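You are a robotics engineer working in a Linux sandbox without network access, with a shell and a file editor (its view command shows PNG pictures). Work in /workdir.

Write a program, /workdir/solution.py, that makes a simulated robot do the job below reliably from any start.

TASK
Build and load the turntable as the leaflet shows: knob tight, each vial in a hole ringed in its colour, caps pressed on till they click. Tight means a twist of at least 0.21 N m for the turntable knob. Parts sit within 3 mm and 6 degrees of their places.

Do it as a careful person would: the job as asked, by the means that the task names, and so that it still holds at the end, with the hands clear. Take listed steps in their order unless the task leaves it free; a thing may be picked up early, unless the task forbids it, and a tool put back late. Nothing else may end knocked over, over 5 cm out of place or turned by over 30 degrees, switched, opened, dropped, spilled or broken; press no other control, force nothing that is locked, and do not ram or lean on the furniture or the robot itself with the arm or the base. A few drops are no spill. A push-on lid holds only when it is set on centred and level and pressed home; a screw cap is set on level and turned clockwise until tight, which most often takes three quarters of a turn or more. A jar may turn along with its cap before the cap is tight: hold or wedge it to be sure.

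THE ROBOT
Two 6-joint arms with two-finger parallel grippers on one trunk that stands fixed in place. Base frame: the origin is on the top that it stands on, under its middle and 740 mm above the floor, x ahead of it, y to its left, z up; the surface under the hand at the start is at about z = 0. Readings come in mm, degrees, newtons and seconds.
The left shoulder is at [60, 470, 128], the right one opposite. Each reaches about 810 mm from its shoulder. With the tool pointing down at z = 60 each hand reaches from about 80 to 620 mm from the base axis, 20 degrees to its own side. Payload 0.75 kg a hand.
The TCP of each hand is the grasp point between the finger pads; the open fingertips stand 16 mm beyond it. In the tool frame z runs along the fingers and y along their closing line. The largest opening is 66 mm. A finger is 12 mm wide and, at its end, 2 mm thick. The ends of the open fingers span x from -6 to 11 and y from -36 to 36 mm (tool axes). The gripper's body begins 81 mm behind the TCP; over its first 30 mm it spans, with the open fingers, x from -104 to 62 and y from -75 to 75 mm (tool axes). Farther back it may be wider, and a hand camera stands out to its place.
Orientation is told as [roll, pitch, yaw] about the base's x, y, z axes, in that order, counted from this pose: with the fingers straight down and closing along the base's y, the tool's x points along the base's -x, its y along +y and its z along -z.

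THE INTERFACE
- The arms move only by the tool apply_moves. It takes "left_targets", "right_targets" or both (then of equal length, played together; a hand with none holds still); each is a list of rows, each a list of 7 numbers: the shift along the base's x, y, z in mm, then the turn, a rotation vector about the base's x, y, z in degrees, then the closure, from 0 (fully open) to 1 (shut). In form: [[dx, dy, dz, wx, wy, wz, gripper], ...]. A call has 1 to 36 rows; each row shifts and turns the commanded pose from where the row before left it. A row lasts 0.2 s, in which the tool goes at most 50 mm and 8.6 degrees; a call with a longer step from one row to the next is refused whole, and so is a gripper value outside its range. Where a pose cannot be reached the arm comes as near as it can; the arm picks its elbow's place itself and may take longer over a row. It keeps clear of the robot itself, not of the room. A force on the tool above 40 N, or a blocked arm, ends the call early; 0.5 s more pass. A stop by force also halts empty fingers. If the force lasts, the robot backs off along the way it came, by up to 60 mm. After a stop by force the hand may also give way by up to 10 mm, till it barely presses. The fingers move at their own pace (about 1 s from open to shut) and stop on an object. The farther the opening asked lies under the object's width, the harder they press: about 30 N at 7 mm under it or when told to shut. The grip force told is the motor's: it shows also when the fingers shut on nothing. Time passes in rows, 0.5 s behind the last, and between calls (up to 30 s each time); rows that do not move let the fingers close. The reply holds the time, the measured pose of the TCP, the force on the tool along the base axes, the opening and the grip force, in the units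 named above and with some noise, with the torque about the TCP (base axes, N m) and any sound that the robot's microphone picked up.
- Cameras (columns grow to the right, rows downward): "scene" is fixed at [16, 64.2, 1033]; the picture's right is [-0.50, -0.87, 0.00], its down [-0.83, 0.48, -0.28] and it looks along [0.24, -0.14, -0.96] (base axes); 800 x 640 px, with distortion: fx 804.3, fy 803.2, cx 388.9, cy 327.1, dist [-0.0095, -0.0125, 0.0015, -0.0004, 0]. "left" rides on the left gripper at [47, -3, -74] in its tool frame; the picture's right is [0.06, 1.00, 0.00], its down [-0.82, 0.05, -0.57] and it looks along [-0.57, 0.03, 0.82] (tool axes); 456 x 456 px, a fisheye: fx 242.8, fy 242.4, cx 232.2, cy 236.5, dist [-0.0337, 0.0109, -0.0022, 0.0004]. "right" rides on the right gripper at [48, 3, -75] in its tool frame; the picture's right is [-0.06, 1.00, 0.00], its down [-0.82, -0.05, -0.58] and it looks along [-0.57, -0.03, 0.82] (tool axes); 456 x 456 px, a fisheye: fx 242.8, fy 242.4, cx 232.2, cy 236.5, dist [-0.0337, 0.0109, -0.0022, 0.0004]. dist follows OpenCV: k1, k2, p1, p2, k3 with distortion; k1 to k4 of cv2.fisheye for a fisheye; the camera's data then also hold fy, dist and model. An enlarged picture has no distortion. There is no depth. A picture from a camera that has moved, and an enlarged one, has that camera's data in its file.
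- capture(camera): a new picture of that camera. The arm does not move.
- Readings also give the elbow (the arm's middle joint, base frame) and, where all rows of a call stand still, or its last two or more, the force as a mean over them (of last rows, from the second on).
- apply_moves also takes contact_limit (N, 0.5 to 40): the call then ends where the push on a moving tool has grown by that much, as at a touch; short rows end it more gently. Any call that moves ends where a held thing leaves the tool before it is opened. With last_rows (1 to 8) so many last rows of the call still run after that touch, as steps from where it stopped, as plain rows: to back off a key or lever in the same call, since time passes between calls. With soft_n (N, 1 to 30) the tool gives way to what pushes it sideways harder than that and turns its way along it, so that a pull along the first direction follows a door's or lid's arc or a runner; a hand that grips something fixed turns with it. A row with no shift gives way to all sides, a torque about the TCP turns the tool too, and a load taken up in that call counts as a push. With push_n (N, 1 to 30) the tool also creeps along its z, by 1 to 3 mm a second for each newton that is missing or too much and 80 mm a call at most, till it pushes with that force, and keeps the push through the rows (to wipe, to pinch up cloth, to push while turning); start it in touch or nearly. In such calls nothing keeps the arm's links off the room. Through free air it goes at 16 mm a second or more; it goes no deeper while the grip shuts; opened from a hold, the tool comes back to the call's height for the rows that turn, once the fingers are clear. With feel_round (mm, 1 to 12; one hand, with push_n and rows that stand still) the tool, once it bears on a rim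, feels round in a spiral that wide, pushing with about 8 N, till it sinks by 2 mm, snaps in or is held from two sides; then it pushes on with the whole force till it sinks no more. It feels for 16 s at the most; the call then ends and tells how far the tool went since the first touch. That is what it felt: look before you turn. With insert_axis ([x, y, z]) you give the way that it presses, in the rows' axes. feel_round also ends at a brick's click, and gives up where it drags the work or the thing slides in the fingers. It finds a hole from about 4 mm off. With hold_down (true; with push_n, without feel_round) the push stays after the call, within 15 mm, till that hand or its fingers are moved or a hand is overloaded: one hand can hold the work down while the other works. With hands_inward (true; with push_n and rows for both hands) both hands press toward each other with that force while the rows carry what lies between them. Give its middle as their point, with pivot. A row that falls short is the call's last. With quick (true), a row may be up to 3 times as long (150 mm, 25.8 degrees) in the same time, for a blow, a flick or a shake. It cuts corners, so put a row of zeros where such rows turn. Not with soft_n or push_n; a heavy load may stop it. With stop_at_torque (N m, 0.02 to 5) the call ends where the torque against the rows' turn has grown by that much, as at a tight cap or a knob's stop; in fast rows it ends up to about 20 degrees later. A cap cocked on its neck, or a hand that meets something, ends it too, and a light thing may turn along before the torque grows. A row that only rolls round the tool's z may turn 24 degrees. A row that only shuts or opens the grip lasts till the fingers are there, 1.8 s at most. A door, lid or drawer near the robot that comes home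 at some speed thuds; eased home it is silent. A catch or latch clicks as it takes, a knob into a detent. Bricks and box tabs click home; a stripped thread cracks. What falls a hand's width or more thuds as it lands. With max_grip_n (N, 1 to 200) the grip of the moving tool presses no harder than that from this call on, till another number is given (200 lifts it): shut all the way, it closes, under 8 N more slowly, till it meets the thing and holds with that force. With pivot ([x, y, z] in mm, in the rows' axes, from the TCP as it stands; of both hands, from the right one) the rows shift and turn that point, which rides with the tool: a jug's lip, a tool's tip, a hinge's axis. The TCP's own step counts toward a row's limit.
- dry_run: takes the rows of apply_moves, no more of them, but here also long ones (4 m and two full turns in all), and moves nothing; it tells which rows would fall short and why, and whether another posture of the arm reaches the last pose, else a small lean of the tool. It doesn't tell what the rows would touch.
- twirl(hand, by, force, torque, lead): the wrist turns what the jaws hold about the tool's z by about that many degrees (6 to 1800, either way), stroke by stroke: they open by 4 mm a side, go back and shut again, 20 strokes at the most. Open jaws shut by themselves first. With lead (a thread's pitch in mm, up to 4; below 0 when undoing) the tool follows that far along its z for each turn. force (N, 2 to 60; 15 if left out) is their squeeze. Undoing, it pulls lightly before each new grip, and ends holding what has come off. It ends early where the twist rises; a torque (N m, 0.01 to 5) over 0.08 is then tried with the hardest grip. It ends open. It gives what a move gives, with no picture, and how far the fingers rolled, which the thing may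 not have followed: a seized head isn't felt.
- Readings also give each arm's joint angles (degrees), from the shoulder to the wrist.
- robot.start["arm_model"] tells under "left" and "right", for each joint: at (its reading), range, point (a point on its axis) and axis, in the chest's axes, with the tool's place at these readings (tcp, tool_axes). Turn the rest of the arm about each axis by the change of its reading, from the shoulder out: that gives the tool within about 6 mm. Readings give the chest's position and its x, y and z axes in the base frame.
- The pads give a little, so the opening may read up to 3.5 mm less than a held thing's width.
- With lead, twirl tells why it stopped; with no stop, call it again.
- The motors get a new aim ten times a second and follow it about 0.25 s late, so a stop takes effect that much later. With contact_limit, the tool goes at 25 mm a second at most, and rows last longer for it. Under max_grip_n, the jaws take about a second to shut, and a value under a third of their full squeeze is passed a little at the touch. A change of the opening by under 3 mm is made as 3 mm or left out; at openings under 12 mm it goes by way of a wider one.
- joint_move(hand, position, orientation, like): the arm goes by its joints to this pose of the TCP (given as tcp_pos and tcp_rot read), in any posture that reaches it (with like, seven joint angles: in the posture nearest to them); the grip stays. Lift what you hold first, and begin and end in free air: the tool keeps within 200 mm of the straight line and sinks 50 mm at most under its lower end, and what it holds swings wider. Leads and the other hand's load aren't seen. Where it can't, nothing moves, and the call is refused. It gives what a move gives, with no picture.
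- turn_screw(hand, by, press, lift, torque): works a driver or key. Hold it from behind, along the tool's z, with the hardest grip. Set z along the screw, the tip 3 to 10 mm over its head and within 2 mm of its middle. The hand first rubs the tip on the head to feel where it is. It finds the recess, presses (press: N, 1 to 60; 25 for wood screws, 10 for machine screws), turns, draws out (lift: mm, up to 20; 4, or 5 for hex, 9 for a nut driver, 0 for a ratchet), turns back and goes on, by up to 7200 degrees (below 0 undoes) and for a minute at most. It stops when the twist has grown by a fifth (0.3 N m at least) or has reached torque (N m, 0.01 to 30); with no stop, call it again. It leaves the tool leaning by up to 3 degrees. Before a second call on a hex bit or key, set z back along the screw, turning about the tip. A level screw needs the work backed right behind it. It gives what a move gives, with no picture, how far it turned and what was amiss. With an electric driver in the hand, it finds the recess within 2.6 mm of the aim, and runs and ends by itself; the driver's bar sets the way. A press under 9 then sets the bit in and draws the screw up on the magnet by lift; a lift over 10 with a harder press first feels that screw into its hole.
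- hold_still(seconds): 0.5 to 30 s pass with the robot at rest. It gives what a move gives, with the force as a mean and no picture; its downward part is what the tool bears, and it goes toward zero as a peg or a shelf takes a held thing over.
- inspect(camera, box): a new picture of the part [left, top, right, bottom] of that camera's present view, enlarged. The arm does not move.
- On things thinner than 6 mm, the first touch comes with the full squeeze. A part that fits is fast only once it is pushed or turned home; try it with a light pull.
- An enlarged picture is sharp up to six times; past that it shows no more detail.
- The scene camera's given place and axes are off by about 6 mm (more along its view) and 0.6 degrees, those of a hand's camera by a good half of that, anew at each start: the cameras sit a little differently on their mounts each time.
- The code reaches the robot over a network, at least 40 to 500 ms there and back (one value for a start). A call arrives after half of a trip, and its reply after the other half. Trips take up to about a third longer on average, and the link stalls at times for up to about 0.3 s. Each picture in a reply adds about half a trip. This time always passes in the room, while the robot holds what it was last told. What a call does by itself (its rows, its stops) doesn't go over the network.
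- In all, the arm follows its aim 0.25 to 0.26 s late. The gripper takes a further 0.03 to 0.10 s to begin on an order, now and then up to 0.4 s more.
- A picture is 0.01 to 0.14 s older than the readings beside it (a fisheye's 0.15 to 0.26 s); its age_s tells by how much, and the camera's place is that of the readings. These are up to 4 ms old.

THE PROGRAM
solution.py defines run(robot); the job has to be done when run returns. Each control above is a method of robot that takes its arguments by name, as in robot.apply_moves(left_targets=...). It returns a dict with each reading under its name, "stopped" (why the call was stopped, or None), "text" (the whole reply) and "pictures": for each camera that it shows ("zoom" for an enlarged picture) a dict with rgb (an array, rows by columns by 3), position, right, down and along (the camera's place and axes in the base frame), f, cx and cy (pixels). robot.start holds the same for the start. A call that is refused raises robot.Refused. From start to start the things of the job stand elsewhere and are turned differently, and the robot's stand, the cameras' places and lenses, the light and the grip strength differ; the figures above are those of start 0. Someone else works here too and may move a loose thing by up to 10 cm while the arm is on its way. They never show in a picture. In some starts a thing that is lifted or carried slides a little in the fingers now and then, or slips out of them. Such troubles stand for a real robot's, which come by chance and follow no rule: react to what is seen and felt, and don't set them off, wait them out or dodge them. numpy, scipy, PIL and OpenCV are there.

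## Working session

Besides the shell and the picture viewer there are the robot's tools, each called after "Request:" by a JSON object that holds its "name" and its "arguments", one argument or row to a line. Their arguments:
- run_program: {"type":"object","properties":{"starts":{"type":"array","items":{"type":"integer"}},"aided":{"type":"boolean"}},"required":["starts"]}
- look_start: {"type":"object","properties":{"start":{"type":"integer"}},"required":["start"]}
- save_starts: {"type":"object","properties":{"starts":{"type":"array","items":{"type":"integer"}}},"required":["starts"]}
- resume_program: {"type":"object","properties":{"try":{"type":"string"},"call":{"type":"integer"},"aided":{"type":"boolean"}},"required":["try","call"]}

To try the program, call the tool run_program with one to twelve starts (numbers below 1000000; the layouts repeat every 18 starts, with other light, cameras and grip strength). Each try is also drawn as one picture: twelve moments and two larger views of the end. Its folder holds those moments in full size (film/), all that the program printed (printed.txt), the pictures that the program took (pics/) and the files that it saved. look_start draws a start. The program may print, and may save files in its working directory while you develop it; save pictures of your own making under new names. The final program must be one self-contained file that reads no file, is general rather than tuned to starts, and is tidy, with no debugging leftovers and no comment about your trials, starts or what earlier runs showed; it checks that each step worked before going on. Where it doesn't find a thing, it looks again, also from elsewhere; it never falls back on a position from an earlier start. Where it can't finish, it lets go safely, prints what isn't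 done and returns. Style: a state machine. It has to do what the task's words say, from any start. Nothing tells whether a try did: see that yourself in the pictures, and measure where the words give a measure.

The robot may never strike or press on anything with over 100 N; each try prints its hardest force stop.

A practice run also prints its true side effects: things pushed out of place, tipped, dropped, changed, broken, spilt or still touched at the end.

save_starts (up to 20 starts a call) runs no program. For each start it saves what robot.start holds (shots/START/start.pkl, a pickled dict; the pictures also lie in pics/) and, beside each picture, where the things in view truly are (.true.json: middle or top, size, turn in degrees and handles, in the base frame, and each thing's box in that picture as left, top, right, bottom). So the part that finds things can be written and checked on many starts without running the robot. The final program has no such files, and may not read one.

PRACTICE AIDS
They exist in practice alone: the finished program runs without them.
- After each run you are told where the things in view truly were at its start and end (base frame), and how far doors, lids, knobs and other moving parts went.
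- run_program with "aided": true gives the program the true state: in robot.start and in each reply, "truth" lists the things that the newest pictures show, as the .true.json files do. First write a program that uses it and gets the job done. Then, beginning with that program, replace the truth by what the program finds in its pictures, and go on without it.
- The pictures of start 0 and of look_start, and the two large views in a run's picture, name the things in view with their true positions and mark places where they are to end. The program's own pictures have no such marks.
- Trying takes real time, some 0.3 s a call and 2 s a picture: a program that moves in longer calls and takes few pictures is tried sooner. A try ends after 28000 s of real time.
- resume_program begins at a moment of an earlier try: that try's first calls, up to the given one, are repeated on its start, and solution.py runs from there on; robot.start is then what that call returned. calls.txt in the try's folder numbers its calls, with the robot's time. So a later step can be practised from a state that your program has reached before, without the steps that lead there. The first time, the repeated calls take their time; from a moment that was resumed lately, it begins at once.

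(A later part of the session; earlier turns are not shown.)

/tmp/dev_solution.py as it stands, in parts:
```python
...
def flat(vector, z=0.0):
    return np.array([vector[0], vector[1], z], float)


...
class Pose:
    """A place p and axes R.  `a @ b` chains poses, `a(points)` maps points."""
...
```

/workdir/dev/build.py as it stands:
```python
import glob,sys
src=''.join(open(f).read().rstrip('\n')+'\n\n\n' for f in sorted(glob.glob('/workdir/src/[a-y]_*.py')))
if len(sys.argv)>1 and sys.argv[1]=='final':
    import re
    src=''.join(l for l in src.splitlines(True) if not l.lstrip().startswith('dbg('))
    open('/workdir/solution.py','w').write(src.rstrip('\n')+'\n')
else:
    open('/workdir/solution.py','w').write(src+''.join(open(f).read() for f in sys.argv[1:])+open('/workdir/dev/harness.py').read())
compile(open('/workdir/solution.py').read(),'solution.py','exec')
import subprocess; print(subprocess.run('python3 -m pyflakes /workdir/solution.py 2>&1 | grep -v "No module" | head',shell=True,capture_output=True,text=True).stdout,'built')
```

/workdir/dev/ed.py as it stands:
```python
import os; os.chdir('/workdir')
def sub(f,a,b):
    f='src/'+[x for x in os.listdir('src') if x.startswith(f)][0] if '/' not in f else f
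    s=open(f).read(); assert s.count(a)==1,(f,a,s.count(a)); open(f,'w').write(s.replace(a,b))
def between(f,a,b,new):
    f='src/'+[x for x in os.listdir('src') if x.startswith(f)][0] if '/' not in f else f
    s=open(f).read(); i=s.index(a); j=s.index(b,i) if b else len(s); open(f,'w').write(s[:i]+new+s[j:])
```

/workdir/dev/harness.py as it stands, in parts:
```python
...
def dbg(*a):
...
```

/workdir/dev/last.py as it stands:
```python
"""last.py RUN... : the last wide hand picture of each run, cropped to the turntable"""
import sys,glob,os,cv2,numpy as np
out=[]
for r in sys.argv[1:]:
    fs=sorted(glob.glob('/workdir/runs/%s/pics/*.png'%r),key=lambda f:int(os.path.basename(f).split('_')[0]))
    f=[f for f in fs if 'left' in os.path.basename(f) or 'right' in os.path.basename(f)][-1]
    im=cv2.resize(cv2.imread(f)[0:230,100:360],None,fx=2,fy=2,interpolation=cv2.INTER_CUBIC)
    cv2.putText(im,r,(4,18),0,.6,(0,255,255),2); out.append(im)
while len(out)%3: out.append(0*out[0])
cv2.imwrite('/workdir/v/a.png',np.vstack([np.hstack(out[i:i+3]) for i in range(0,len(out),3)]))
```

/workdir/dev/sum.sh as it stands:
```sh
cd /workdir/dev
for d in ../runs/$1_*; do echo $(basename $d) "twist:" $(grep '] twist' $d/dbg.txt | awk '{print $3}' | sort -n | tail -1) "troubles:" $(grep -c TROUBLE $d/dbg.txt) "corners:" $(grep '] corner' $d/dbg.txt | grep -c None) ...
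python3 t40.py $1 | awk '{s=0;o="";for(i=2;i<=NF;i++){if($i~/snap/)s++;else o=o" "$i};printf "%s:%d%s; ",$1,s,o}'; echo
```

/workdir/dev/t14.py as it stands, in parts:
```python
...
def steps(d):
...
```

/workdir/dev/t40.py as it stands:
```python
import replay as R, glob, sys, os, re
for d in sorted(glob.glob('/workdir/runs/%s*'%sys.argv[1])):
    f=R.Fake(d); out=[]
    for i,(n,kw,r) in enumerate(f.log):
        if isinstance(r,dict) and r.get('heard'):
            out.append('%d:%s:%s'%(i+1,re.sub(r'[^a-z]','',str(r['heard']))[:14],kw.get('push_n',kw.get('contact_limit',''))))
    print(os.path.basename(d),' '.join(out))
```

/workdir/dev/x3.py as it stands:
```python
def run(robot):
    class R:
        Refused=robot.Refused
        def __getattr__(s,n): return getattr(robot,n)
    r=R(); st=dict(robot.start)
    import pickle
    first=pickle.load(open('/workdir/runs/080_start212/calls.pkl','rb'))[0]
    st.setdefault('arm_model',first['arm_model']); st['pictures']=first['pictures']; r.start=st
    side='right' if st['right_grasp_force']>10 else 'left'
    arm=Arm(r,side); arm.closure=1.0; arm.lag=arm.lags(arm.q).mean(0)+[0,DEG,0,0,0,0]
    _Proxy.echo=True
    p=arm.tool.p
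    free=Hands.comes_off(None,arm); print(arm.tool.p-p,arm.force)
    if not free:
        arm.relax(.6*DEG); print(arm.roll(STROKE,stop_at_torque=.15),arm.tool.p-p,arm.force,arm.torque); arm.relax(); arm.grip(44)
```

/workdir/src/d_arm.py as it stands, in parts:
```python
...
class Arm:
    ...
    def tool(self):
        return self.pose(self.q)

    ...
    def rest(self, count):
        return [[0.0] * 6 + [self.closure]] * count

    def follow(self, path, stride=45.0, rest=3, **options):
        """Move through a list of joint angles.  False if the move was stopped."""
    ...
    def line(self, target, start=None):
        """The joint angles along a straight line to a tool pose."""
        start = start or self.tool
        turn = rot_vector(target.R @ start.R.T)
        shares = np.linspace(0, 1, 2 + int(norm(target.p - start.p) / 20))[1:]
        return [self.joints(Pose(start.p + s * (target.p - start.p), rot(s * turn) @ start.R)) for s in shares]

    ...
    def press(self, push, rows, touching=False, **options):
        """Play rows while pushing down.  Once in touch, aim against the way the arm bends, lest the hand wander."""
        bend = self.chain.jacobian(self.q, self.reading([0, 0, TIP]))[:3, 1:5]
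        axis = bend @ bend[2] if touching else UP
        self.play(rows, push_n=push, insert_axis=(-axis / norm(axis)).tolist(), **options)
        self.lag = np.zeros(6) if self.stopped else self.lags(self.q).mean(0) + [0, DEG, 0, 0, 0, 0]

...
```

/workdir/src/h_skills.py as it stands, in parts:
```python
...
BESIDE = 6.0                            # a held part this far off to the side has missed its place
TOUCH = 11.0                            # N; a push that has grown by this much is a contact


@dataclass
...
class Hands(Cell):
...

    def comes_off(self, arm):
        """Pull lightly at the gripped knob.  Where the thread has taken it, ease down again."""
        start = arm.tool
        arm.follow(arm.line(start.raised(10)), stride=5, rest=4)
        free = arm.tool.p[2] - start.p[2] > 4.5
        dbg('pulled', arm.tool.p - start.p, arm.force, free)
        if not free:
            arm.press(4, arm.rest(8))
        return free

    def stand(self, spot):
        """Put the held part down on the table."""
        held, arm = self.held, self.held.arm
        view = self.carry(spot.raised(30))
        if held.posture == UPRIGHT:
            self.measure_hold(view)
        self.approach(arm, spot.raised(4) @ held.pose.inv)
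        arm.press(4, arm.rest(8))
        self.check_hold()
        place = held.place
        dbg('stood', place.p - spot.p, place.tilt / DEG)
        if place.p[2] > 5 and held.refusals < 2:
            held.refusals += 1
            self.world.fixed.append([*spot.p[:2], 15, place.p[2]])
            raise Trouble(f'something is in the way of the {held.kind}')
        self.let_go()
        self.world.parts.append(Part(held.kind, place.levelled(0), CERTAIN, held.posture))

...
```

```bash
cd /workdir/dev; python3 - <<'E'
from ed import *
between('h_skills','    def comes_off(','    def stand(','''    def comes_off(self, arm):
        """Draw the gripped knob off the spindle in small steps.  Where the thread has taken it, ease down again."""
        start = arm.tool
        for _ in range(5):
            arm.follow(arm.line(Pose(flat(start.p, arm.tool.p[2] + 5), start.R)), stride=5, rest=4)
            dbg('pulled', arm.tool.p - start.p, arm.force)
            if arm.force[2] < -PULL:
                break
            if arm.tool.p[2] > start.p[2] + 6:
                return True
        arm.press(4, arm.rest(8))
        return False

''')
sub('h_skills','''TOUCH = 11.0                            # N; a push that has grown by this much is a contact
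''','''TOUCH = 11.0                            # N; a push that has grown by this much is a contact
PULL = 7.0                              # N; more than a rising hand reads that bears nothing
''')
E
cd ..; python3 dev/build.py dev/x3.py; sed -n '/== knob/,/stroke/p' runs/078_start202/dbg.txt | cut -c1-120 | grep -v align
```

```text
 built
[199] == knob right 0.0 0.21 [304.8  55.4   0.0]
[203] examine knob [304.8  55.4   8.0] 0 0.78 92 [305.3  53.5  -0.1] 0.0
[206] settle [-0.7  1.3  1.3]
[207] settle [ 0.3  0.1 -1.1]
[208] gripped 29.8 28.0
[211] turntable [ 0.6 -0.5  0.5] [-0.1 -0.0  0.1] 0.91 173
[214] hold [-1.1  0.2  1.1] [ 0.1  1.2 -0.0] 0.71 69
[214] turntable [-0.3 -0.1  0.1] [-0.0  0.0  0.0] 0.93 178
[218] entry [-0.4 -0.6 11.6]  [-1.9 -1.5  5.5]
[219] bear [-0.3 -0.6 10.8]  [-3.1 -4.3  3.6] 
[222] hold [-0.0  0.1  0.0] [ 0.1  0.9 -0.0] 0.81 69
[222] turntable [0.2 0.2 0.0] [-0.0 -0.0 -0.0] 0.93 177
[226] entry [0.6 0.2 8.7]  [-2.9 -3.6  2.5]
[227] bear [0.6 0.2 8.6]  [-2.0 -2.1  5.0] 
[229] stroke 0.05 29.6 [-0.2  0.2 27.1] 
```

Request:
{"name": "resume_program", "arguments": {
  "try": "runs/079_start212",
  "call": 200
}}

```text
start 212: the program ran to its end; ended at 389 s after 2 calls; force stops 0; side effects: tt knob is still touched; picture: runs/085_start212/film.png
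truly, at the start (base frame, mm): turntable base middle [281.0, 36.0, 35.0], turned -100.0 degrees; brass spacer middle [114.0, 142.0, 8.0], turned 61.0 degrees; brass spacer middle [218.0, 168.0, 8.0], turned -156.0 degrees; brass spacer middle [406.0, 108.0, 8.0], turned 89.0 degrees; hole plate middle [249.0, 293.0, 9.0], turned 98.0 degrees; blue banded vial middle [321.0, -85.0, 23.0], turned -1.0 degrees; orange banded vial middle [261.0, -232.0, 23.0], turned 169.0 degrees; green banded vial middle [209.0, -191.0, 23.0], turned -105.0 degrees; orange banded vial middle [464.0, -319.0, 23.0], turned -80.0 degrees; green banded vial middle [70.0, -211.0, 23.0], turned -169.0 degrees; blue banded vial middle [108.0, -147.0, 23.0], turned -140.0 degrees; turntable knob middle [131.0, 61.0, 8.0], turned 51.0 degrees; snap cap middle [422.0, 156.0, 6.0], turned -94.0 degrees; snap cap middle [262.0, -189.0, 6.0], turned -167.0 degrees; snap cap middle [284.0, -288.0, 6.0], turned 70.0 degrees; snap cap middle [451.0, -265.0, 6.0], turned -20.0 degrees
truly, at the end (base frame, mm): turntable base middle [281.0, 36.0, 35.0], turned -100.0 degrees; hole plate middle [280.0, 37.0, 49.0], turned -101.0 degrees; blue banded vial middle [321.0, -85.0, 23.0], turned -1.0 degrees; orange banded vial middle [261.0, -232.0, 23.0], turned 169.0 degrees; green banded vial middle [209.0, -191.0, 23.0], turned -105.0 degrees; orange banded vial middle [464.0, -319.0, 23.0], turned -80.0 degrees; green banded vial middle [70.0, -211.0, 23.0], turned -169.0 degrees; blue banded vial middle [108.0, -147.0, 23.0], turned -140.0 degrees; turntable knob middle [280.0, 37.0, 82.0], turned 34.0 degrees; snap cap middle [422.0, 156.0, 6.0], turned -94.0 degrees; snap cap middle [262.0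, -189.0, 6.0], turned -167.0 degrees; snap cap middle [284.0, -288.0, 6.0], turned 70.0 degrees; snap cap middle [451.0, -265.0, 6.0], turned -20.0 degrees; snap cap middle [427.0, 68.0, 6.0], turned -9.0 degrees; snap cap middle [225.0, -128.0, 6.0], turned -160.0 degrees; gas inlet tube middle [321.0, 520.0, 54.0], turned -90.0 degrees
[1] pulled [-0.3 -0.4  1.3] [ 0.6  0.4 -1.6]
[2] pulled [-0.1  0.3  6.3] [ 1.1  3.2 -2.1]
[-0.1  0.3  6.3] [ 1.1  3.2 -2.1]
calls 2 real 2
```

Request:
{"name": "resume_program", "arguments": {
  "try": "runs/078_start202",
  "call": 227
}}

```text
start 202: the program ran to its end; ended at 450 s after 2 calls; force stops 0; side effects: tt knob is still touched; picture: runs/086_start202/film.png
truly, at the start (base frame, mm): turntable base middle [330.0, -90.0, 35.0], turned -79.0 degrees; brass spacer middle [78.0, -45.0, 8.0], turned 17.0 degrees; brass spacer middle [135.0, -212.0, 8.0], turned 44.0 degrees; brass spacer middle [93.0, 71.0, 8.0], turned -23.0 degrees; hole plate middle [374.0, 106.0, 9.0], turned -89.0 degrees; blue banded vial middle [474.0, -95.0, 23.0], turned 58.0 degrees; orange banded vial middle [589.0, -287.0, 23.0], turned 160.0 degrees; green banded vial middle [291.0, -231.0, 23.0], turned -145.0 degrees; orange banded vial middle [539.0, -276.0, 23.0], turned 164.0 degrees; green banded vial middle [130.0, -110.0, 23.0], turned -5.0 degrees; blue banded vial middle [318.0, -305.0, 23.0], turned 87.0 degrees; turntable knob middle [217.0, 228.0, 8.0], turned -29.0 degrees; snap cap middle [476.0, -49.0, 6.0], turned 106.0 degrees; snap cap middle [276.0, -475.0, 6.0], turned 153.0 degrees; snap cap middle [175.0, -263.0, 6.0], turned -133.0 degrees; snap cap middle [131.0, -306.0, 6.0],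 turned -155.0 degrees
truly, at the end (base frame, mm): turntable base middle [330.0, -90.0, 35.0], turned -79.0 degrees; brass spacer middle [363.0, -83.0, 32.0], turned 66.0 degrees; brass spacer middle [325.0, -123.0, 32.0], turned 60.0 degrees; brass spacer middle [313.0, -60.0, 32.0], turned 19.0 degrees; hole plate middle [330.0, -90.0, 49.0], turned -79.0 degrees; blue banded vial middle [474.0, -95.0, 23.0], turned 58.0 degrees; orange banded vial middle [589.0, -287.0, 23.0], turned 160.0 degrees; green banded vial middle [291.0, -231.0, 23.0], turned -145.0 degrees; orange banded vial middle [539.0, -276.0, 23.0], turned 164.0 degrees; green banded vial middle [130.0, -110.0, 23.0], turned -5.0 degrees; blue banded vial middle [318.0, -305.0, 23.0], turned 87.0 degrees; turntable knob middle [331.0, -90.0, 84.0], turned -92.0 degrees; snap cap middle [476.0, -49.0, 6.0], turned 106.0 degrees; snap cap middle [276.0, -475.0, 6.0], turned 153.0 degrees; snap cap middle [175.0, -263.0, 6.0], turned -133.0 degrees; snap cap middle [131.0, -306.0, 6.0], turned -155.0 degrees
[1] pulled [ 0.5 -0.4  4.5] [ 0.8  0.2 -1.8]
[2] pulled [ 0.6 -0.2  9.7] [-0.3  0.3 -1.7]
[ 0.6 -0.2  9.7] [-0.3  0.3 -1.7]
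calls 2 real 1
```

Request:
{"name": "resume_program", "arguments": {
  "try": "runs/078_start202",
  "call": 229
}}

```text
start 202: the program ran to its end; ended at 459 s after 6 calls; force stops 0; side effects: none; picture: runs/087_start202/film.png
truly, at the start (base frame, mm): turntable base middle [330.0, -90.0, 35.0], turned -79.0 degrees; brass spacer middle [78.0, -45.0, 8.0], turned 17.0 degrees; brass spacer middle [135.0, -212.0, 8.0], turned 44.0 degrees; brass spacer middle [93.0, 71.0, 8.0], turned -23.0 degrees; hole plate middle [374.0, 106.0, 9.0], turned -89.0 degrees; blue banded vial middle [474.0, -95.0, 23.0], turned 58.0 degrees; orange banded vial middle [589.0, -287.0, 23.0], turned 160.0 degrees; green banded vial middle [291.0, -231.0, 23.0], turned -145.0 degrees; orange banded vial middle [539.0, -276.0, 23.0], turned 164.0 degrees; green banded vial middle [130.0, -110.0, 23.0], turned -5.0 degrees; blue banded vial middle [318.0, -305.0, 23.0], turned 87.0 degrees; turntable knob middle [217.0, 228.0, 8.0], turned -29.0 degrees; snap cap middle [476.0, -49.0, 6.0], turned 106.0 degrees; snap cap middle [276.0, -475.0, 6.0], turned 153.0 degrees; snap cap middle [175.0, -263.0, 6.0], turned -133.0 degrees; snap cap middle [131.0, -306.0, 6.0], turned -155.0 degrees
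truly, at the end (base frame, mm): turntable base middle [329.0, -92.0, 35.0], turned -78.0 degrees; hole plate middle [329.0, -91.0, 49.0], turned -78.0 degrees; blue banded vial middle [474.0, -95.0, 23.0], turned 58.0 degrees; orange banded vial middle [589.0, -287.0, 23.0], turned 160.0 degrees; green banded vial middle [291.0, -231.0, 23.0], turned -145.0 degrees; orange banded vial middle [539.0, -276.0, 23.0], turned 164.0 degrees; green banded vial middle [130.0, -110.0, 23.0], turned -5.0 degrees; blue banded vial middle [318.0, -305.0, 23.0], turned 87.0 degrees; turntable knob middle [329.0, -92.0, 73.0], turned 133.0 degrees; snap cap middle [476.0, -49.0, 6.0], turned 106.0 degrees; snap cap middle [276.0, -475.0, 6.0], turned 153.0 degrees; snap cap middle [175.0, -263.0, 6.0], turned -133.0 degrees; snap cap middle [131.0, -306.0, 6.0], turned -155.0 degrees; snap cap middle [407.0, -447.0, 6.0], turned 46.0 degrees; snap cap middle [265.0, -368.0, 6.0], turned 107.0 degrees; black indicator electrode middle [371.0, 460.0, 56.0], turned -90.0 degrees
[1] pulled [-1.9 -2.6  0.6] [  1.0   1.2 -16.0]
[-1.2 -1.8  0.2] [-4.5 -3.6  4.4]
True [-1.2 -1.7  0.1] [-3.1 -3.4  3.1] [-0.3  0.5  0.0]
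calls 6 real 4
```

```bash
cd /workdir; python3 dev/build.py; rm -rf bak/src_v12; cp -r src bak/src_v12; df -h /workdir | tail -1
```

```text
 built
/dev/vda        252G   18G   64G  22% /
```

Request:
{"name": "run_program", "arguments": {
  "starts": [216,217,218,219,220,221,222,223,224,225,226,227]
}}

```text
start 216: the program ran to its end; ended at 1215 s after 675 calls; force stops 0; side effects: none; picture: runs/088_start216/film.png
truly, at the start (base frame, mm): turntable base middle [352.0, -14.0, 35.0], turned -102.0 degrees; brass spacer middle [212.0, 227.0, 8.0], turned -121.0 degrees; brass spacer middle [219.0, 154.0, 8.0], turned -11.0 degrees; brass spacer middle [89.0, -3.0, 8.0], turned -9.0 degrees; hole plate middle [357.0, 211.0, 9.0], turned 168.0 degrees; blue banded vial middle [481.0, -348.0, 23.0], turned -125.0 degrees; orange banded vial middle [186.0, -111.0, 23.0], turned -65.0 degrees; green banded vial middle [99.0, -313.0, 23.0], turned 150.0 degrees; orange banded vial middle [188.0, -183.0, 23.0], turned 112.0 degrees; green banded vial middle [255.0, -219.0, 23.0], turned 102.0 degrees; blue banded vial middle [203.0, -375.0, 23.0], turned 137.0 degrees; turntable knob middle [211.0, 78.0, 8.0], turned 159.0 degrees; snap cap middle [224.0, -268.0, 6.0], turned -34.0 degrees; snap cap middle [143.0, -297.0, 6.0], turned -138.0 degrees; snap cap middle [322.0, -450.0, 6.0], turned -2.0 degrees; snap cap middle [63.0, -65.0, 6.0], turned -33.0 degrees
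truly, at the end (base frame, mm): turntable base middle [352.0, -13.0, 35.0], turned -104.0 degrees; hole plate middle [352.0, -14.0, 49.0], turned -104.0 degrees; blue banded vial middle [292.0, 1.0, 47.0], turned -79.0 degrees; orange banded vial middle [299.0, -47.0, 47.0], turned -77.0 degrees; green banded vial middle [412.0, -29.0, 47.0], turned -149.0 degrees; orange banded vial middle [384.0, -67.0, 47.0], turned 98.0 degrees; green banded vial middle [337.0, -74.0, 47.0], turned 119.0 degrees; blue banded vial middle [406.0, 18.0, 47.0], turned 79.0 degrees; turntable knob middle [352.0, -13.0, 66.0], turned 126.0 degrees; snap cap middle [299.0, -47.0, 67.0], turned -16.0 degrees; snap cap middle [384.0, -67.0, 67.0], turned -152.0 degrees; snap cap middle [412.0, -29.0, 67.0], turned 44.0 degrees; snap cap middle [337.0, -74.0, 67.0], turned -77.0 degrees; snap cap middle [292.0, 1.0, 67.0], turned -142.0 degrees; snap cap middle [406.0, 18.0, 67.0], turned 88.0 degrees; black indicator electrode middle [321.0, 460.0, 56.0], turned -90.0 degrees
The turntable is built and loaded.
calls 675 real 637

start 217: the program ran to its end; ended at 1350 s after 669 calls; force stops 0; side effects: none; picture: runs/088_start217/film.png
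truly, at the start (base frame, mm): turntable base middle [347.0, -35.0, 35.0], turned -91.0 degrees; brass spacer middle [338.0, 389.0, 8.0], turned 104.0 degrees; brass spacer middle [149.0, 102.0, 8.0], turned -97.0 degrees; brass spacer middle [87.0, 181.0, 8.0], turned -164.0 degrees; hole plate middle [406.0, 209.0, 9.0], turned -94.0 degrees; blue banded vial middle [395.0, 89.0, 23.0], turned -93.0 degrees; orange banded vial middle [164.0, -362.0, 23.0], turned -56.0 degrees; green banded vial middle [474.0, -109.0, 23.0], turned 95.0 degrees; orange banded vial middle [102.0, -71.0, 23.0], turned -141.0 degrees; green banded vial middle [190.0, -128.0, 23.0], turned 161.0 degrees; blue banded vial middle [281.0, -187.0, 23.0], turned 153.0 degrees; turntable knob middle [247.0, 176.0, 8.0], turned -122.0 degrees; snap cap middle [493.0, -215.0, 6.0], turned 155.0 degrees; snap cap middle [462.0, -50.0, 6.0], turned -152.0 degrees; snap cap middle [315.0, -260.0, 6.0], turned 60.0 degrees; snap cap middle [170.0, -68.0, 6.0], turned -163.0 degrees
truly, at the end (base frame, mm): turntable base middle [347.0, -35.0, 35.0], turned -91.0 degrees; hole plate middle [347.0, -35.0, 49.0], turned -91.0 degrees; blue banded vial middle [286.0, -34.0, 47.0], turned -106.0 degrees; orange banded vial middle [390.0, -79.0, 47.0], turned -57.0 degrees; green banded vial middle [346.0, -96.0, 47.0], turned 107.0 degrees; orange banded vial middle [303.0, -78.0, 47.0], turned -171.0 degrees; green banded vial middle [409.0, -36.0, 47.0], turned 117.0 degrees; blue banded vial middle [391.0, 9.0, 47.0], turned 125.0 degrees; turntable knob middle [347.0, -35.0, 66.0], turned -171.0 degrees; snap cap middle [390.0, -79.0, 67.0], turned -156.0 degrees; snap cap middle [346.0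, -96.0, 68.0], turned -77.0 degrees; snap cap middle [303.0, -78.0, 67.0], turned 74.0 degrees; snap cap middle [286.0, -34.0, 67.0], turned -178.0 degrees; snap cap middle [391.0, 9.0, 67.0], turned -159.0 degrees; snap cap middle [409.0, -36.0, 67.0], turned -51.0 degrees; rubber septum middle [319.0, 470.0, 35.0], turned -90.0 degrees
The turntable is built and loaded.
calls 669 real 687

start 218: the program ran to its end; ended at 1394 s after 700 calls; force stops 0; side effects: none; picture: runs/088_start218/film.png
truly, at the start (base frame, mm): turntable base middle [328.0, -26.0, 35.0], turned -4.0 degrees; brass spacer middle [232.0, -155.0, 8.0], turned -70.0 degrees; brass spacer middle [166.0, 45.0, 8.0], turned 168.0 degrees; brass spacer middle [178.0, 270.0, 8.0], turned 179.0 degrees; hole plate middle [338.0, 268.0, 9.0], turned -29.0 degrees; blue banded vial middle [162.0, -87.0, 23.0], turned -87.0 degrees; orange banded vial middle [316.0, -174.0, 23.0], turned -176.0 degrees; green banded vial middle [315.0, -344.0, 23.0], turned 90.0 degrees; orange banded vial middle [162.0, -375.0, 23.0], turned -179.0 degrees; green banded vial middle [631.0, -227.0, 23.0], turned -54.0 degrees; blue banded vial middle [172.0, -231.0, 23.0], turned 45.0 degrees; turntable knob middle [104.0, 134.0, 8.0], turned -85.0 degrees; snap cap middle [194.0, -34.0, 6.0], turned -3.0 degrees; snap cap middle [315.0, -302.0, 6.0], turned -5.0 degrees; snap cap middle [424.0, -144.0, 6.0], turned -19.0 degrees; snap cap middle [112.0, -229.0, 6.0], turned -59.0 degrees
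truly, at the end (base frame, mm): turntable base middle [328.0, -25.0, 35.0], turned -4.0 degrees; hole plate middle [328.0, -25.0, 49.0], turned -3.0 degrees; blue banded vial middle [324.0, -88.0, 47.0], turned -107.0 degrees; orange banded vial middle [369.0, -72.0, 47.0], turned -164.0 degrees; green banded vial middle [331.0, 37.0, 47.0], turned 132.0 degrees; orange banded vial middle [374.0, 15.0, 47.0], turned -47.0 degrees; green banded vial middle [390.0, -28.0, 47.0], turned -17.0 degrees; blue banded vial middle [286.0, 20.0, 47.0], turned 42.0 degrees; turntable knob middle [328.0, -25.0, 66.0], turned -109.0 degrees; snap cap middle [324.0, -88.0, 67.0], turned -20.0 degrees; snap cap middle [374.0, 15.0, 68.0], turned 22.0 degrees; snap cap middle [369.0, -72.0, 67.0], turned -8.0 degrees; snap cap middle [331.0, 37.0, 68.0], turned -77.0 degrees; snap cap middle [286.0, 20.0, 67.0], turned -2.0 degrees; snap cap middle [390.0, -28.0, 67.0], turned 32.0 degrees; gas inlet tube middle [371.0, 470.0, 54.0], turned -90.0 degrees
place: the right arm did not arrive (stopped in row 6 (right hand): the held thing left the tool; the commanded pose is now the measured one)
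The turntable is built and loaded.
calls 700 real 697

start 219: the program ran to its end; ended at 1194 s after 677 calls; force stops 0; side effects: none; picture: runs/088_start219/film.png
truly, at the start (base frame, mm): turntable base middle [281.0, -23.0, 35.0], turned -88.0 degrees; brass spacer middle [222.0, 181.0, 8.0], turned -58.0 degrees; brass spacer middle [-13.0, 128.0, 8.0], turned 43.0 degrees; brass spacer middle [269.0, 99.0, 8.0], turned 136.0 degrees; hole plate middle [352.0, 225.0, 9.0], turned 7.0 degrees; blue banded vial middle [233.0, -186.0, 23.0], turned 134.0 degrees; orange banded vial middle [154.0, 149.0, 23.0], turned -12.0 degrees; green banded vial middle [93.0, -155.0, 23.0], turned -8.0 degrees; orange banded vial middle [366.0, -326.0, 23.0], turned 25.0 degrees; green banded vial middle [418.0, -90.0, 23.0], turned -116.0 degrees; blue banded vial middle [142.0, -138.0, 23.0], turned 133.0 degrees; turntable knob middle [95.0, 284.0, 8.0], turned 117.0 degrees; snap cap middle [544.0, -183.0, 6.0], turned 23.0 degrees; snap cap middle [416.0, 14.0, 6.0], turned -166.0 degrees; snap cap middle [312.0, -321.0, 6.0], turned 160.0 degrees; snap cap middle [50.0, -104.0, 6.0], turned 61.0 degrees
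truly, at the end (base frame, mm): turntable base middle [281.0, -23.0, 35.0], turned -88.0 degrees; brass spacer middle [268.0, 8.0, 32.0], turned 30.0 degrees; hole plate middle [281.0, -24.0, 49.0], turned -88.0 degrees; blue banded vial middle [323.0, 22.0, 47.0], turned 137.0 degrees; orange banded vial middle [239.0, -68.0, 47.0], turned 6.0 degrees; green banded vial middle [343.0, -23.0, 47.0], turned -50.0 degrees; orange banded vial middle [326.0, -67.0, 47.0], turned 57.0 degrees; green banded vial middle [282.0, -86.0, 47.0], turned -83.0 degrees; blue banded vial middle [219.0, -26.0, 47.0], turned 119.0 degrees; turntable knob middle [281.0, -23.0, 66.0], turned 114.0 degrees; snap cap middle [343.0, -23.0, 67.0], turned -158.0 degrees; snap cap middle [326.0, -67.0, 67.0], turned -175.0 degrees; snap cap middle [282.0, -86.0, 67.0], turned -167.0 degrees; snap cap middle [239.0, -68.0, 68.0], turned 48.0 degrees; snap cap middle [219.0, -25.0, 68.0], turned 180.0 degrees; snap cap middle [323.0, 22.0, 67.0], turned -80.0 degrees
fetch: the cap is not where it was
The turntable is built and loaded.
calls 677 real 635

start 220: the program ran to its end; ended at 1445 s after 802 calls; force stops 0; side effects: none; picture: runs/088_start220/film.png
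truly, at the start (base frame, mm): turntable base middle [330.0, -90.0, 35.0], turned -79.0 degrees; brass spacer middle [78.0, -45.0, 8.0], turned 17.0 degrees; brass spacer middle [135.0, -212.0, 8.0], turned 44.0 degrees; brass spacer middle [93.0, 71.0, 8.0], turned -23.0 degrees; hole plate middle [374.0, 106.0, 9.0], turned -89.0 degrees; blue banded vial middle [474.0, -95.0, 23.0], turned 58.0 degrees; orange banded vial middle [589.0, -287.0, 23.0], turned 160.0 degrees; green banded vial middle [291.0, -231.0, 23.0], turned -145.0 degrees; orange banded vial middle [539.0, -276.0, 23.0], turned 164.0 degrees; green banded vial middle [130.0, -110.0, 23.0], turned -5.0 degrees; blue banded vial middle [318.0, -305.0, 23.0], turned 87.0 degrees; turntable knob middle [217.0, 228.0, 8.0], turned -29.0 degrees; snap cap middle [476.0, -49.0, 6.0], turned 106.0 degrees; snap cap middle [276.0, -475.0, 6.0], turned 153.0 degrees; snap cap middle [175.0, -263.0, 6.0], turned -133.0 degrees; snap cap middle [131.0, -306.0, 6.0], turned -155.0 degrees
truly, at the end (base frame, mm): turntable base middle [329.0, -91.0, 35.0], turned -80.0 degrees; brass spacer middle [313.0, -61.0, 32.0], turned 16.0 degrees; hole plate middle [329.0, -91.0, 49.0], turned -80.0 degrees; blue banded vial middle [268.0, -103.0, 47.0], turned 68.0 degrees; orange banded vial middle [380.0, -127.0, 47.0], turned -86.0 degrees; green banded vial middle [340.0, -153.0, 47.0], turned -122.0 degrees; orange banded vial middle [294.0, -142.0, 47.0], turned 144.0 degrees; green banded vial middle [390.0, -81.0, 47.0], turned -54.0 degrees; blue banded vial middle [365.0, -41.0, 47.0], turned 129.0 degrees; turntable knob middle [329.0, -91.0, 66.0], turned -54.0 degrees; snap cap middle [294.0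, -142.0, 67.0], turned 115.0 degrees; snap cap middle [380.0, -127.0, 68.0], turned 84.0 degrees; snap cap middle [268.0, -103.0, 67.0], turned -139.0 degrees; snap cap middle [365.0, -41.0, 67.0], turned -99.0 degrees; snap cap middle [390.0, -81.0, 67.0], turned 100.0 degrees; snap cap middle [340.0, -153.0, 67.0], turned 131.0 degrees
place: the right arm did not arrive (stopped in row 6 (right hand): the held thing left the tool; the commanded pose is now the measured one)
The turntable is built and loaded.
calls 802 real 812

start 221: the program ran to its end; ended at 1355 s after 686 calls; force stops 0; side effects: none; picture: runs/088_start221/film.png
truly, at the start (base frame, mm): turntable base middle [343.0, -62.0, 35.0], turned 7.0 degrees; brass spacer middle [206.0, 338.0, 8.0], turned 145.0 degrees; brass spacer middle [454.0, 77.0, 8.0], turned 65.0 degrees; brass spacer middle [254.0, 252.0, 8.0], turned -116.0 degrees; hole plate middle [397.0, 245.0, 9.0], turned -172.0 degrees; blue banded vial middle [355.0, -395.0, 23.0], turned -44.0 degrees; orange banded vial middle [575.0, -161.0, 23.0], turned -58.0 degrees; green banded vial middle [535.0, -206.0, 23.0], turned -58.0 degrees; orange banded vial middle [224.0, -338.0, 23.0], turned -97.0 degrees; green banded vial middle [490.0, -154.0, 23.0], turned -125.0 degrees; blue banded vial middle [269.0, -186.0, 23.0], turned -139.0 degrees; turntable knob middle [192.0, 55.0, 8.0], turned 127.0 degrees; snap cap middle [591.0, -238.0, 6.0], turned 84.0 degrees; snap cap middle [463.0, -24.0, 6.0], turned 77.0 degrees; snap cap middle [146.0, -228.0, 6.0], turned 27.0 degrees; snap cap middle [185.0, -46.0, 6.0], turned -29.0 degrees
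truly, at the end (base frame, mm): turntable base middle [343.0, -62.0, 35.0], turned 6.0 degrees; hole plate middle [344.0, -62.0, 49.0], turned 7.0 degrees; blue banded vial middle [295.0, -24.0, 47.0], turned 7.0 degrees; orange banded vial middle [393.0, -101.0, 47.0], turned -129.0 degrees; green banded vial middle [337.0, -1.0, 47.0], turned 7.0 degrees; orange banded vial middle [383.0, -14.0, 47.0], turned -61.0 degrees; green banded vial middle [406.0, -54.0, 47.0], turned -115.0 degrees; blue banded vial middle [351.0, -124.0, 47.0], turned -133.0 degrees; turntable knob middle [343.0, -62.0, 66.0], turned 83.0 degrees; snap cap middle [406.0, -54.0, 67.0], turned 119.0 degrees; snap cap middle [351.0, -124.0, 67.0], turned 10.0 degrees; snap cap middle [295.0, -24.0, 68.0], turned 33.0 degrees; snap cap middle [337.0, -1.0, 67.0], turned -13.0 degrees; snap cap middle [383.0, -14.0, 67.0], turned 2.0 degrees; snap cap middle [393.0, -101.0, 68.0], turned 116.0 degrees; rubber septum middle [319.0, 470.0, 35.0], turned -90.0 degrees
fetch: the cap is not where it was
The turntable is built and loaded.
calls 686 real 694

start 222: the program ran to its end; ended at 1414 s after 649 calls; force stops 0; side effects: none; picture: runs/088_start222/film.png
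truly, at the start (base frame, mm): turntable base middle [206.0, -60.0, 35.0], turned -81.0 degrees; brass spacer middle [-34.0, 148.0, 8.0], turned 101.0 degrees; brass spacer middle [55.0, 68.0, 8.0], turned 159.0 degrees; brass spacer middle [159.0, 70.0, 8.0], turned 104.0 degrees; hole plate middle [287.0, 191.0, 9.0], turned -90.0 degrees; blue banded vial middle [346.0, -113.0, 23.0], turned -148.0 degrees; orange banded vial middle [191.0, -286.0, 23.0], turned 94.0 degrees; green banded vial middle [417.0, -348.0, 23.0], turned 89.0 degrees; orange banded vial middle [147.0, -308.0, 23.0], turned -5.0 degrees; green banded vial middle [131.0, -362.0, 23.0], turned 36.0 degrees; blue banded vial middle [469.0, -244.0, 23.0], turned 10.0 degrees; turntable knob middle [276.0, 365.0, 8.0], turned 143.0 degrees; snap cap middle [106.0, 117.0, 6.0], turned -23.0 degrees; snap cap middle [332.0, -417.0, 6.0], turned -34.0 degrees; snap cap middle [-17.0, -149.0, 6.0], turned -35.0 degrees; snap cap middle [73.0, -172.0, 6.0], turned -1.0 degrees
truly, at the end (base frame, mm): turntable base middle [206.0, -60.0, 35.0], turned -82.0 degrees; hole plate middle [205.0, -59.0, 49.0], turned -81.0 degrees; blue banded vial middle [144.0, -69.0, 47.0], turned -112.0 degrees; orange banded vial middle [169.0, -110.0, 47.0], turned 138.0 degrees; green banded vial middle [216.0, -120.0, 47.0], turned 160.0 degrees; orange banded vial middle [256.0, -95.0, 47.0], turned 6.0 degrees; green banded vial middle [267.0, -50.0, 47.0], turned 16.0 degrees; blue banded vial middle [241.0, -10.0, 47.0], turned 67.0 degrees; turntable knob middle [206.0, -60.0, 66.0], turned 81.0 degrees; snap cap middle [256.0, -95.0, 67.0], turned -42.0 degrees; snap cap middle [241.0, -10.0,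 67.0], turned 21.0 degrees; snap cap middle [266.0, -50.0, 68.0], turned -115.0 degrees; snap cap middle [144.0, -69.0, 67.0], turned -8.0 degrees; snap cap middle [216.0, -120.0, 67.0], turned 52.0 degrees; snap cap middle [169.0, -110.0, 67.0], turned -179.0 degrees; gas inlet tube middle [271.0, 470.0, 54.0], turned -90.0 degrees
The turntable is built and loaded.
calls 649 real 706

start 223: the program ran to its end; ended at 1270 s after 658 calls; force stops 0; side effects: none; picture: runs/088_start223/film.png
truly, at the start (base frame, mm): turntable base middle [272.0, -77.0, 35.0], turned -98.0 degrees; brass spacer middle [145.0, -89.0, 8.0], turned -69.0 degrees; brass spacer middle [400.0, 5.0, 8.0], turned 17.0 degrees; brass spacer middle [220.0, 54.0, 8.0], turned -113.0 degrees; hole plate middle [346.0, 261.0, 9.0], turned -3.0 degrees; blue banded vial middle [244.0, -419.0, 23.0], turned 33.0 degrees; orange banded vial middle [410.0, -64.0, 23.0], turned 107.0 degrees; green banded vial middle [117.0, -217.0, 23.0], turned -95.0 degrees; orange banded vial middle [285.0, -210.0, 23.0], turned -83.0 degrees; green banded vial middle [74.0, -311.0, 23.0], turned 132.0 degrees; blue banded vial middle [211.0, -353.0, 23.0], turned 166.0 degrees; turntable knob middle [144.0, 239.0, 8.0], turned 87.0 degrees; snap cap middle [80.0, 45.0, 6.0], turned -168.0 degrees; snap cap middle [182.0, -225.0, 6.0], turned 121.0 degrees; snap cap middle [184.0, -441.0, 6.0], turned -65.0 degrees; snap cap middle [467.0, -315.0, 6.0], turned -29.0 degrees
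truly, at the end (base frame, mm): turntable base middle [272.0, -77.0, 35.0], turned -97.0 degrees; hole plate middle [272.0, -78.0, 49.0], turned -98.0 degrees; blue banded vial middle [321.0, -40.0, 47.0], turned 85.0 degrees; orange banded vial middle [310.0, -127.0, 47.0], turned 99.0 degrees; green banded vial middle [264.0, -139.0, 47.0], turned -102.0 degrees; orange banded vial middle [223.0, -116.0, 47.0], turned -61.0 degrees; green banded vial middle [334.0, -86.0, 47.0], turned 64.0 degrees; blue banded vial middle [211.0, -70.0, 47.0], turned -171.0 degrees; turntable knob middle [272.0, -77.0, 66.0], turned 58.0 degrees; snap cap middle [334.0, -86.0, 67.0], turned -175.0 degrees; snap cap middle [211.0, -70.0, 67.0], turned 129.0 degrees; snap cap middle [321.0, -40.0, 67.0], turned 21.0 degrees; snap cap middle [310.0, -127.0, 68.0], turned 8.0 degrees; snap cap middle [223.0, -116.0, 67.0], turned 79.0 degrees; snap cap middle [264.0, -139.0, 68.0], turned -67.0 degrees; gas inlet tube middle [321.0, 420.0, 54.0], turned -90.0 degrees
The turntable is built and loaded.
calls 658 real 645

start 224: the program ran to its end; ended at 1282 s after 645 calls; force stops 0; side effects: none; picture: runs/088_start224/film.png
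truly, at the start (base frame, mm): turntable base middle [350.0, -49.0, 35.0], turned -91.0 degrees; brass spacer middle [301.0, -243.0, 8.0], turned -44.0 degrees; brass spacer middle [388.0, 60.0, 8.0], turned -51.0 degrees; brass spacer middle [411.0, 104.0, 8.0], turned -122.0 degrees; hole plate middle [289.0, 264.0, 9.0], turned -14.0 degrees; blue banded vial middle [487.0, -61.0, 23.0], turned -156.0 degrees; orange banded vial middle [62.0, -310.0, 23.0], turned -57.0 degrees; green banded vial middle [482.0, -203.0, 23.0], turned -92.0 degrees; orange banded vial middle [48.0, -243.0, 23.0], turned 77.0 degrees; green banded vial middle [207.0, -272.0, 23.0], turned -82.0 degrees; blue banded vial middle [215.0, 76.0, 23.0], turned -56.0 degrees; turntable knob middle [130.0, 91.0, 8.0], turned 80.0 degrees; snap cap middle [285.0, -178.0, 6.0], turned -51.0 degrees; snap cap middle [303.0, -423.0, 6.0], turned -87.0 degrees; snap cap middle [112.0, -86.0, 6.0], turned 58.0 degrees; snap cap middle [463.0, 83.0, 6.0], turned -137.0 degrees
truly, at the end (base frame, mm): turntable base middle [351.0, -50.0, 35.0], turned -92.0 degrees; hole plate middle [351.0, -50.0, 49.0], turned -92.0 degrees; blue banded vial middle [396.0, -7.0, 47.0], turned -175.0 degrees; orange banded vial middle [394.0, -96.0, 47.0], turned -95.0 degrees; green banded vial middle [413.0, -53.0, 47.0], turned -79.0 degrees; orange banded vial middle [306.0, -93.0, 47.0], turned 60.0 degrees; green banded vial middle [349.0, -113.0, 47.0], turned -83.0 degrees; blue banded vial middle [289.0, -49.0, 47.0], turned -73.0 degrees; turntable knob middle [351.0, -50.0, 66.0], turned 35.0 degrees; snap cap middle [289.0, -49.0, 67.0], turned -51.0 degrees; snap cap middle [396.0, -7.0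, 67.0], turned -48.0 degrees; snap cap middle [349.0, -113.0, 67.0], turned 28.0 degrees; snap cap middle [394.0, -96.0, 67.0], turned -155.0 degrees; snap cap middle [413.0, -53.0, 67.0], turned -16.0 degrees; snap cap middle [307.0, -93.0, 68.0], turned 115.0 degrees; rubber septum middle [319.0, 470.0, 35.0], turned -90.0 degrees
The turntable is built and loaded.
calls 645 real 647

start 225: the program ran to its end; ended at 1254 s after 701 calls; force stops 0; side effects: none; picture: runs/088_start225/film.png
truly, at the start (base frame, mm): turntable base middle [310.0, -17.0, 35.0], turned 104.0 degrees; brass spacer middle [115.0, 60.0, 8.0], turned -151.0 degrees; brass spacer middle [121.0, 112.0, 8.0], turned 144.0 degrees; brass spacer middle [118.0, -52.0, 8.0], turned -78.0 degrees; hole plate middle [359.0, 244.0, 9.0], turned 88.0 degrees; blue banded vial middle [475.0, 53.0, 23.0], turned -123.0 degrees; orange banded vial middle [446.0, 107.0, 23.0], turned 168.0 degrees; green banded vial middle [378.0, -424.0, 23.0], turned -108.0 degrees; orange banded vial middle [150.0, -160.0, 23.0], turned 129.0 degrees; green banded vial middle [156.0, -116.0, 23.0], turned 141.0 degrees; blue banded vial middle [311.0, -201.0, 23.0], turned -4.0 degrees; turntable knob middle [232.0, 135.0, 8.0], turned -147.0 degrees; snap cap middle [261.0, -374.0, 6.0], turned -57.0 degrees; snap cap middle [556.0, -245.0, 6.0], turned -51.0 degrees; snap cap middle [318.0, -251.0, 6.0], turned 137.0 degrees; snap cap middle [156.0, -247.0, 6.0], turned -27.0 degrees
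truly, at the end (base frame, mm): turntable base middle [310.0, -17.0, 35.0], turned 104.0 degrees; brass spacer middle [277.0, -25.0, 32.0], turned 162.0 degrees; hole plate middle [310.0, -18.0, 49.0], turned 104.0 degrees; blue banded vial middle [370.0, -3.0, 47.0], turned -139.0 degrees; orange banded vial middle [343.0, 36.0, 47.0], turned 150.0 degrees; green banded vial middle [250.0, -33.0, 47.0], turned -80.0 degrees; orange banded vial middle [257.0, 14.0, 47.0], turned 127.0 degrees; green banded vial middle [296.0, 43.0, 47.0], turned 155.0 degrees; blue banded vial middle [278.0, -71.0, 47.0], turned 11.0 degrees; turntable knob middle [310.0, -17.0, 66.0], turned -168.0 degrees; snap cap middle [250.0, -33.0, 67.0], turned -9.0 degrees; snap cap middle [278.0, -71.0, 67.0], turned 71.0 degrees; snap cap middle [370.0, -3.0, 67.0], turned 150.0 degrees; snap cap middle [296.0, 43.0, 67.0], turned -33.0 degrees; snap cap middle [343.0, 36.0, 67.0], turned -83.0 degrees; snap cap middle [257.0, 14.0, 67.0], turned -75.0 degrees
fetch: the spacer is not where it was
fetch: the cap is not where it was
The turntable is built and loaded.
calls 701 real 656

start 226: the program ran to its end; ended at 1100 s after 648 calls; force stops 0; side effects: none; picture: runs/088_start226/film.png
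truly, at the start (base frame, mm): turntable base middle [350.0, -136.0, 35.0], turned -98.0 degrees; brass spacer middle [217.0, 118.0, 8.0], turned 108.0 degrees; brass spacer middle [83.0, 27.0, 8.0], turned 3.0 degrees; brass spacer middle [271.0, 87.0, 8.0], turned -177.0 degrees; hole plate middle [405.0, 126.0, 9.0], turned -98.0 degrees; blue banded vial middle [578.0, -331.0, 23.0], turned 143.0 degrees; orange banded vial middle [156.0, -157.0, 23.0], turned 77.0 degrees; green banded vial middle [307.0, -400.0, 23.0], turned 154.0 degrees; orange banded vial middle [301.0, -476.0, 23.0], turned -63.0 degrees; green banded vial middle [322.0, -295.0, 23.0], turned -120.0 degrees; blue banded vial middle [491.0, -39.0, 23.0], turned -51.0 degrees; turntable knob middle [246.0, 33.0, 8.0], turned -140.0 degrees; snap cap middle [255.0, -318.0, 6.0], turned -80.0 degrees; snap cap middle [516.0, -403.0, 6.0], turned 93.0 degrees; snap cap middle [206.0, -269.0, 6.0], turned -141.0 degrees; snap cap middle [251.0, -432.0, 6.0], turned -144.0 degrees
truly, at the end (base frame, mm): turntable base middle [350.0, -137.0, 35.0], turned -99.0 degrees; brass spacer middle [384.0, -142.0, 32.0], turned 10.0 degrees; brass spacer middle [344.0, -103.0, 32.0], turned 27.0 degrees; brass spacer middle [334.0, -166.0, 32.0], turned 165.0 degrees; hole plate middle [350.0, -136.0, 49.0], turned -99.0 degrees; blue banded vial middle [401.0, -100.0, 47.0], turned 106.0 degrees; orange banded vial middle [300.0, -173.0, 47.0], turned 70.0 degrees; green banded vial middle [411.0, -146.0, 47.0], turned 143.0 degrees; orange banded vial middle [387.0, -186.0, 47.0], turned -13.0 degrees; green banded vial middle [340.0, -198.0, 47.0], turned -84.0 degrees; blue banded vial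 middle [290.0, -127.0, 47.0], turned -45.0 degrees; turntable knob middle [350.0, -137.0, 66.0], turned 176.0 degrees; snap cap middle [340.0, -198.0, 67.0], turned -75.0 degrees; snap cap middle [412.0, -146.0, 68.0], turned 126.0 degrees; snap cap middle [300.0, -173.0, 67.0], turned -148.0 degrees; snap cap middle [387.0, -186.0, 67.0], turned -109.0 degrees
The turntable is built and loaded.
calls 648 real 583

start 227: the program ran to its end; ended at 1197 s after 673 calls; force stops 0; side effects: none; picture: runs/088_start227/film.png
truly, at the start (base frame, mm): turntable base middle [274.0, -37.0, 35.0], turned 7.0 degrees; brass spacer middle [95.0, -52.0, 8.0], turned -152.0 degrees; brass spacer middle [416.0, -20.0, 8.0], turned 121.0 degrees; brass spacer middle [96.0, 305.0, 8.0], turned 142.0 degrees; hole plate middle [366.0, 192.0, 9.0], turned -59.0 degrees; blue banded vial middle [416.0, -142.0, 23.0], turned -85.0 degrees; orange banded vial middle [189.0, -335.0, 23.0], turned 62.0 degrees; green banded vial middle [554.0, -229.0, 23.0], turned -1.0 degrees; orange banded vial middle [270.0, -301.0, 23.0], turned 24.0 degrees; green banded vial middle [112.0, -108.0, 23.0], turned -104.0 degrees; blue banded vial middle [330.0, -375.0, 23.0], turned 28.0 degrees; turntable knob middle [123.0, 42.0, 8.0], turned -136.0 degrees; snap cap middle [563.0, -343.0, 6.0], turned 11.0 degrees; snap cap middle [277.0, -227.0, 6.0], turned -44.0 degrees; snap cap middle [457.0, -14.0, 6.0], turned 88.0 degrees; snap cap middle [320.0, -256.0, 6.0], turned -179.0 degrees
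truly, at the end (base frame, mm): turntable base middle [274.0, -37.0, 35.0], turned 7.0 degrees; hole plate middle [275.0, -38.0, 49.0], turned 7.0 degrees; blue banded vial middle [283.0, -100.0, 47.0], turned -64.0 degrees; orange banded vial middle [312.0, 11.0, 47.0], turned 70.0 degrees; green banded vial middle [267.0, 24.0, 47.0], turned 52.0 degrees; orange banded vial middle [324.0, -76.0, 47.0], turned 50.0 degrees; green banded vial middle [336.0, -30.0, 47.0], turned -127.0 degrees; blue banded vial middle [226.0, 0.0, 47.0], turned 66.0 degrees; turntable knob middle [274.0, -37.0, 66.0], turned -147.0 degrees; snap cap middle [226.0, 0.0, 68.0], turned 78.0 degrees; snap cap middle [324.0, -76.0, 67.0], turned -37.0 degrees; snap cap middle [336.0, -29.0, 68.0], turned 96.0 degrees; snap cap middle [312.0, 11.0, 67.0], turned -157.0 degrees; snap cap middle [283.0, -100.0, 67.0], turned -23.0 degrees; snap cap middle [267.0, 24.0, 67.0], turned 18.0 degrees; gas inlet tube middle [371.0, 470.0, 54.0], turned -90.0 degrees
The turntable is built and loaded.
calls 673 real 606
```

```bash
cd /workdir; sh dev/sum.sh 088 | cut -c1-200; grep -h "pulled" runs/088_*/dbg.txt | cut -c1-100
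cd dev; python3 last.py 088_start226 078_start195
```

```text
088_start216 twist: 0.35 troubles: 0 corners: 0/2 3116222
088_start217 twist: 0.35 troubles: 0 corners: 0/2 3116222
088_start218 twist: 0.37 troubles: 1 corners: 0/2 3116222
088_start219 twist: 0.37 troubles: 1 corners: 0/2 3116222
088_start220 twist: 0.40 troubles: 1 corners: 0/2 3116222
088_start221 twist: 0.42 troubles: 1 corners: 0/2 3116222
088_start222 twist: 0.36 troubles: 0 corners: 0/2 3116222
088_start223 twist: 0.40 troubles: 0 corners: 0/2 3116222
088_start224 twist: 0.36 troubles: 0 corners: 0/2 3116222
088_start225 twist: 0.33 troubles: 2 corners: 0/2 3116222
088_start226 twist: 0.38 troubles: 0 corners: 0/2 3116222
088_start227 twist: 0.35 troubles: 0 corners: 0/2 3116222
088_start216:6; 088_start217:6; 088_start218:6 534:thud:; 088_start219:6; 088_start220:6; 088_start221:6; 088_start222:6; 088_start223:6; 088_start224:6; 088_start225:6; 088_start226:6; 088_start227:6
[218] pulled [ 0.4 -0.9  5.2] [ 0.9  2.6 -1.4]
[219] pulled [ 0.2  0.5 12.7] [-0.6 -0.6 -1.8]
[222] pulled [-0.0 -0.0  4.2] [-0.6  1.1 -1.6]
[223] pulled [-0.1 -0.2  7.9] [-0.4  0.9 -1.6]
```

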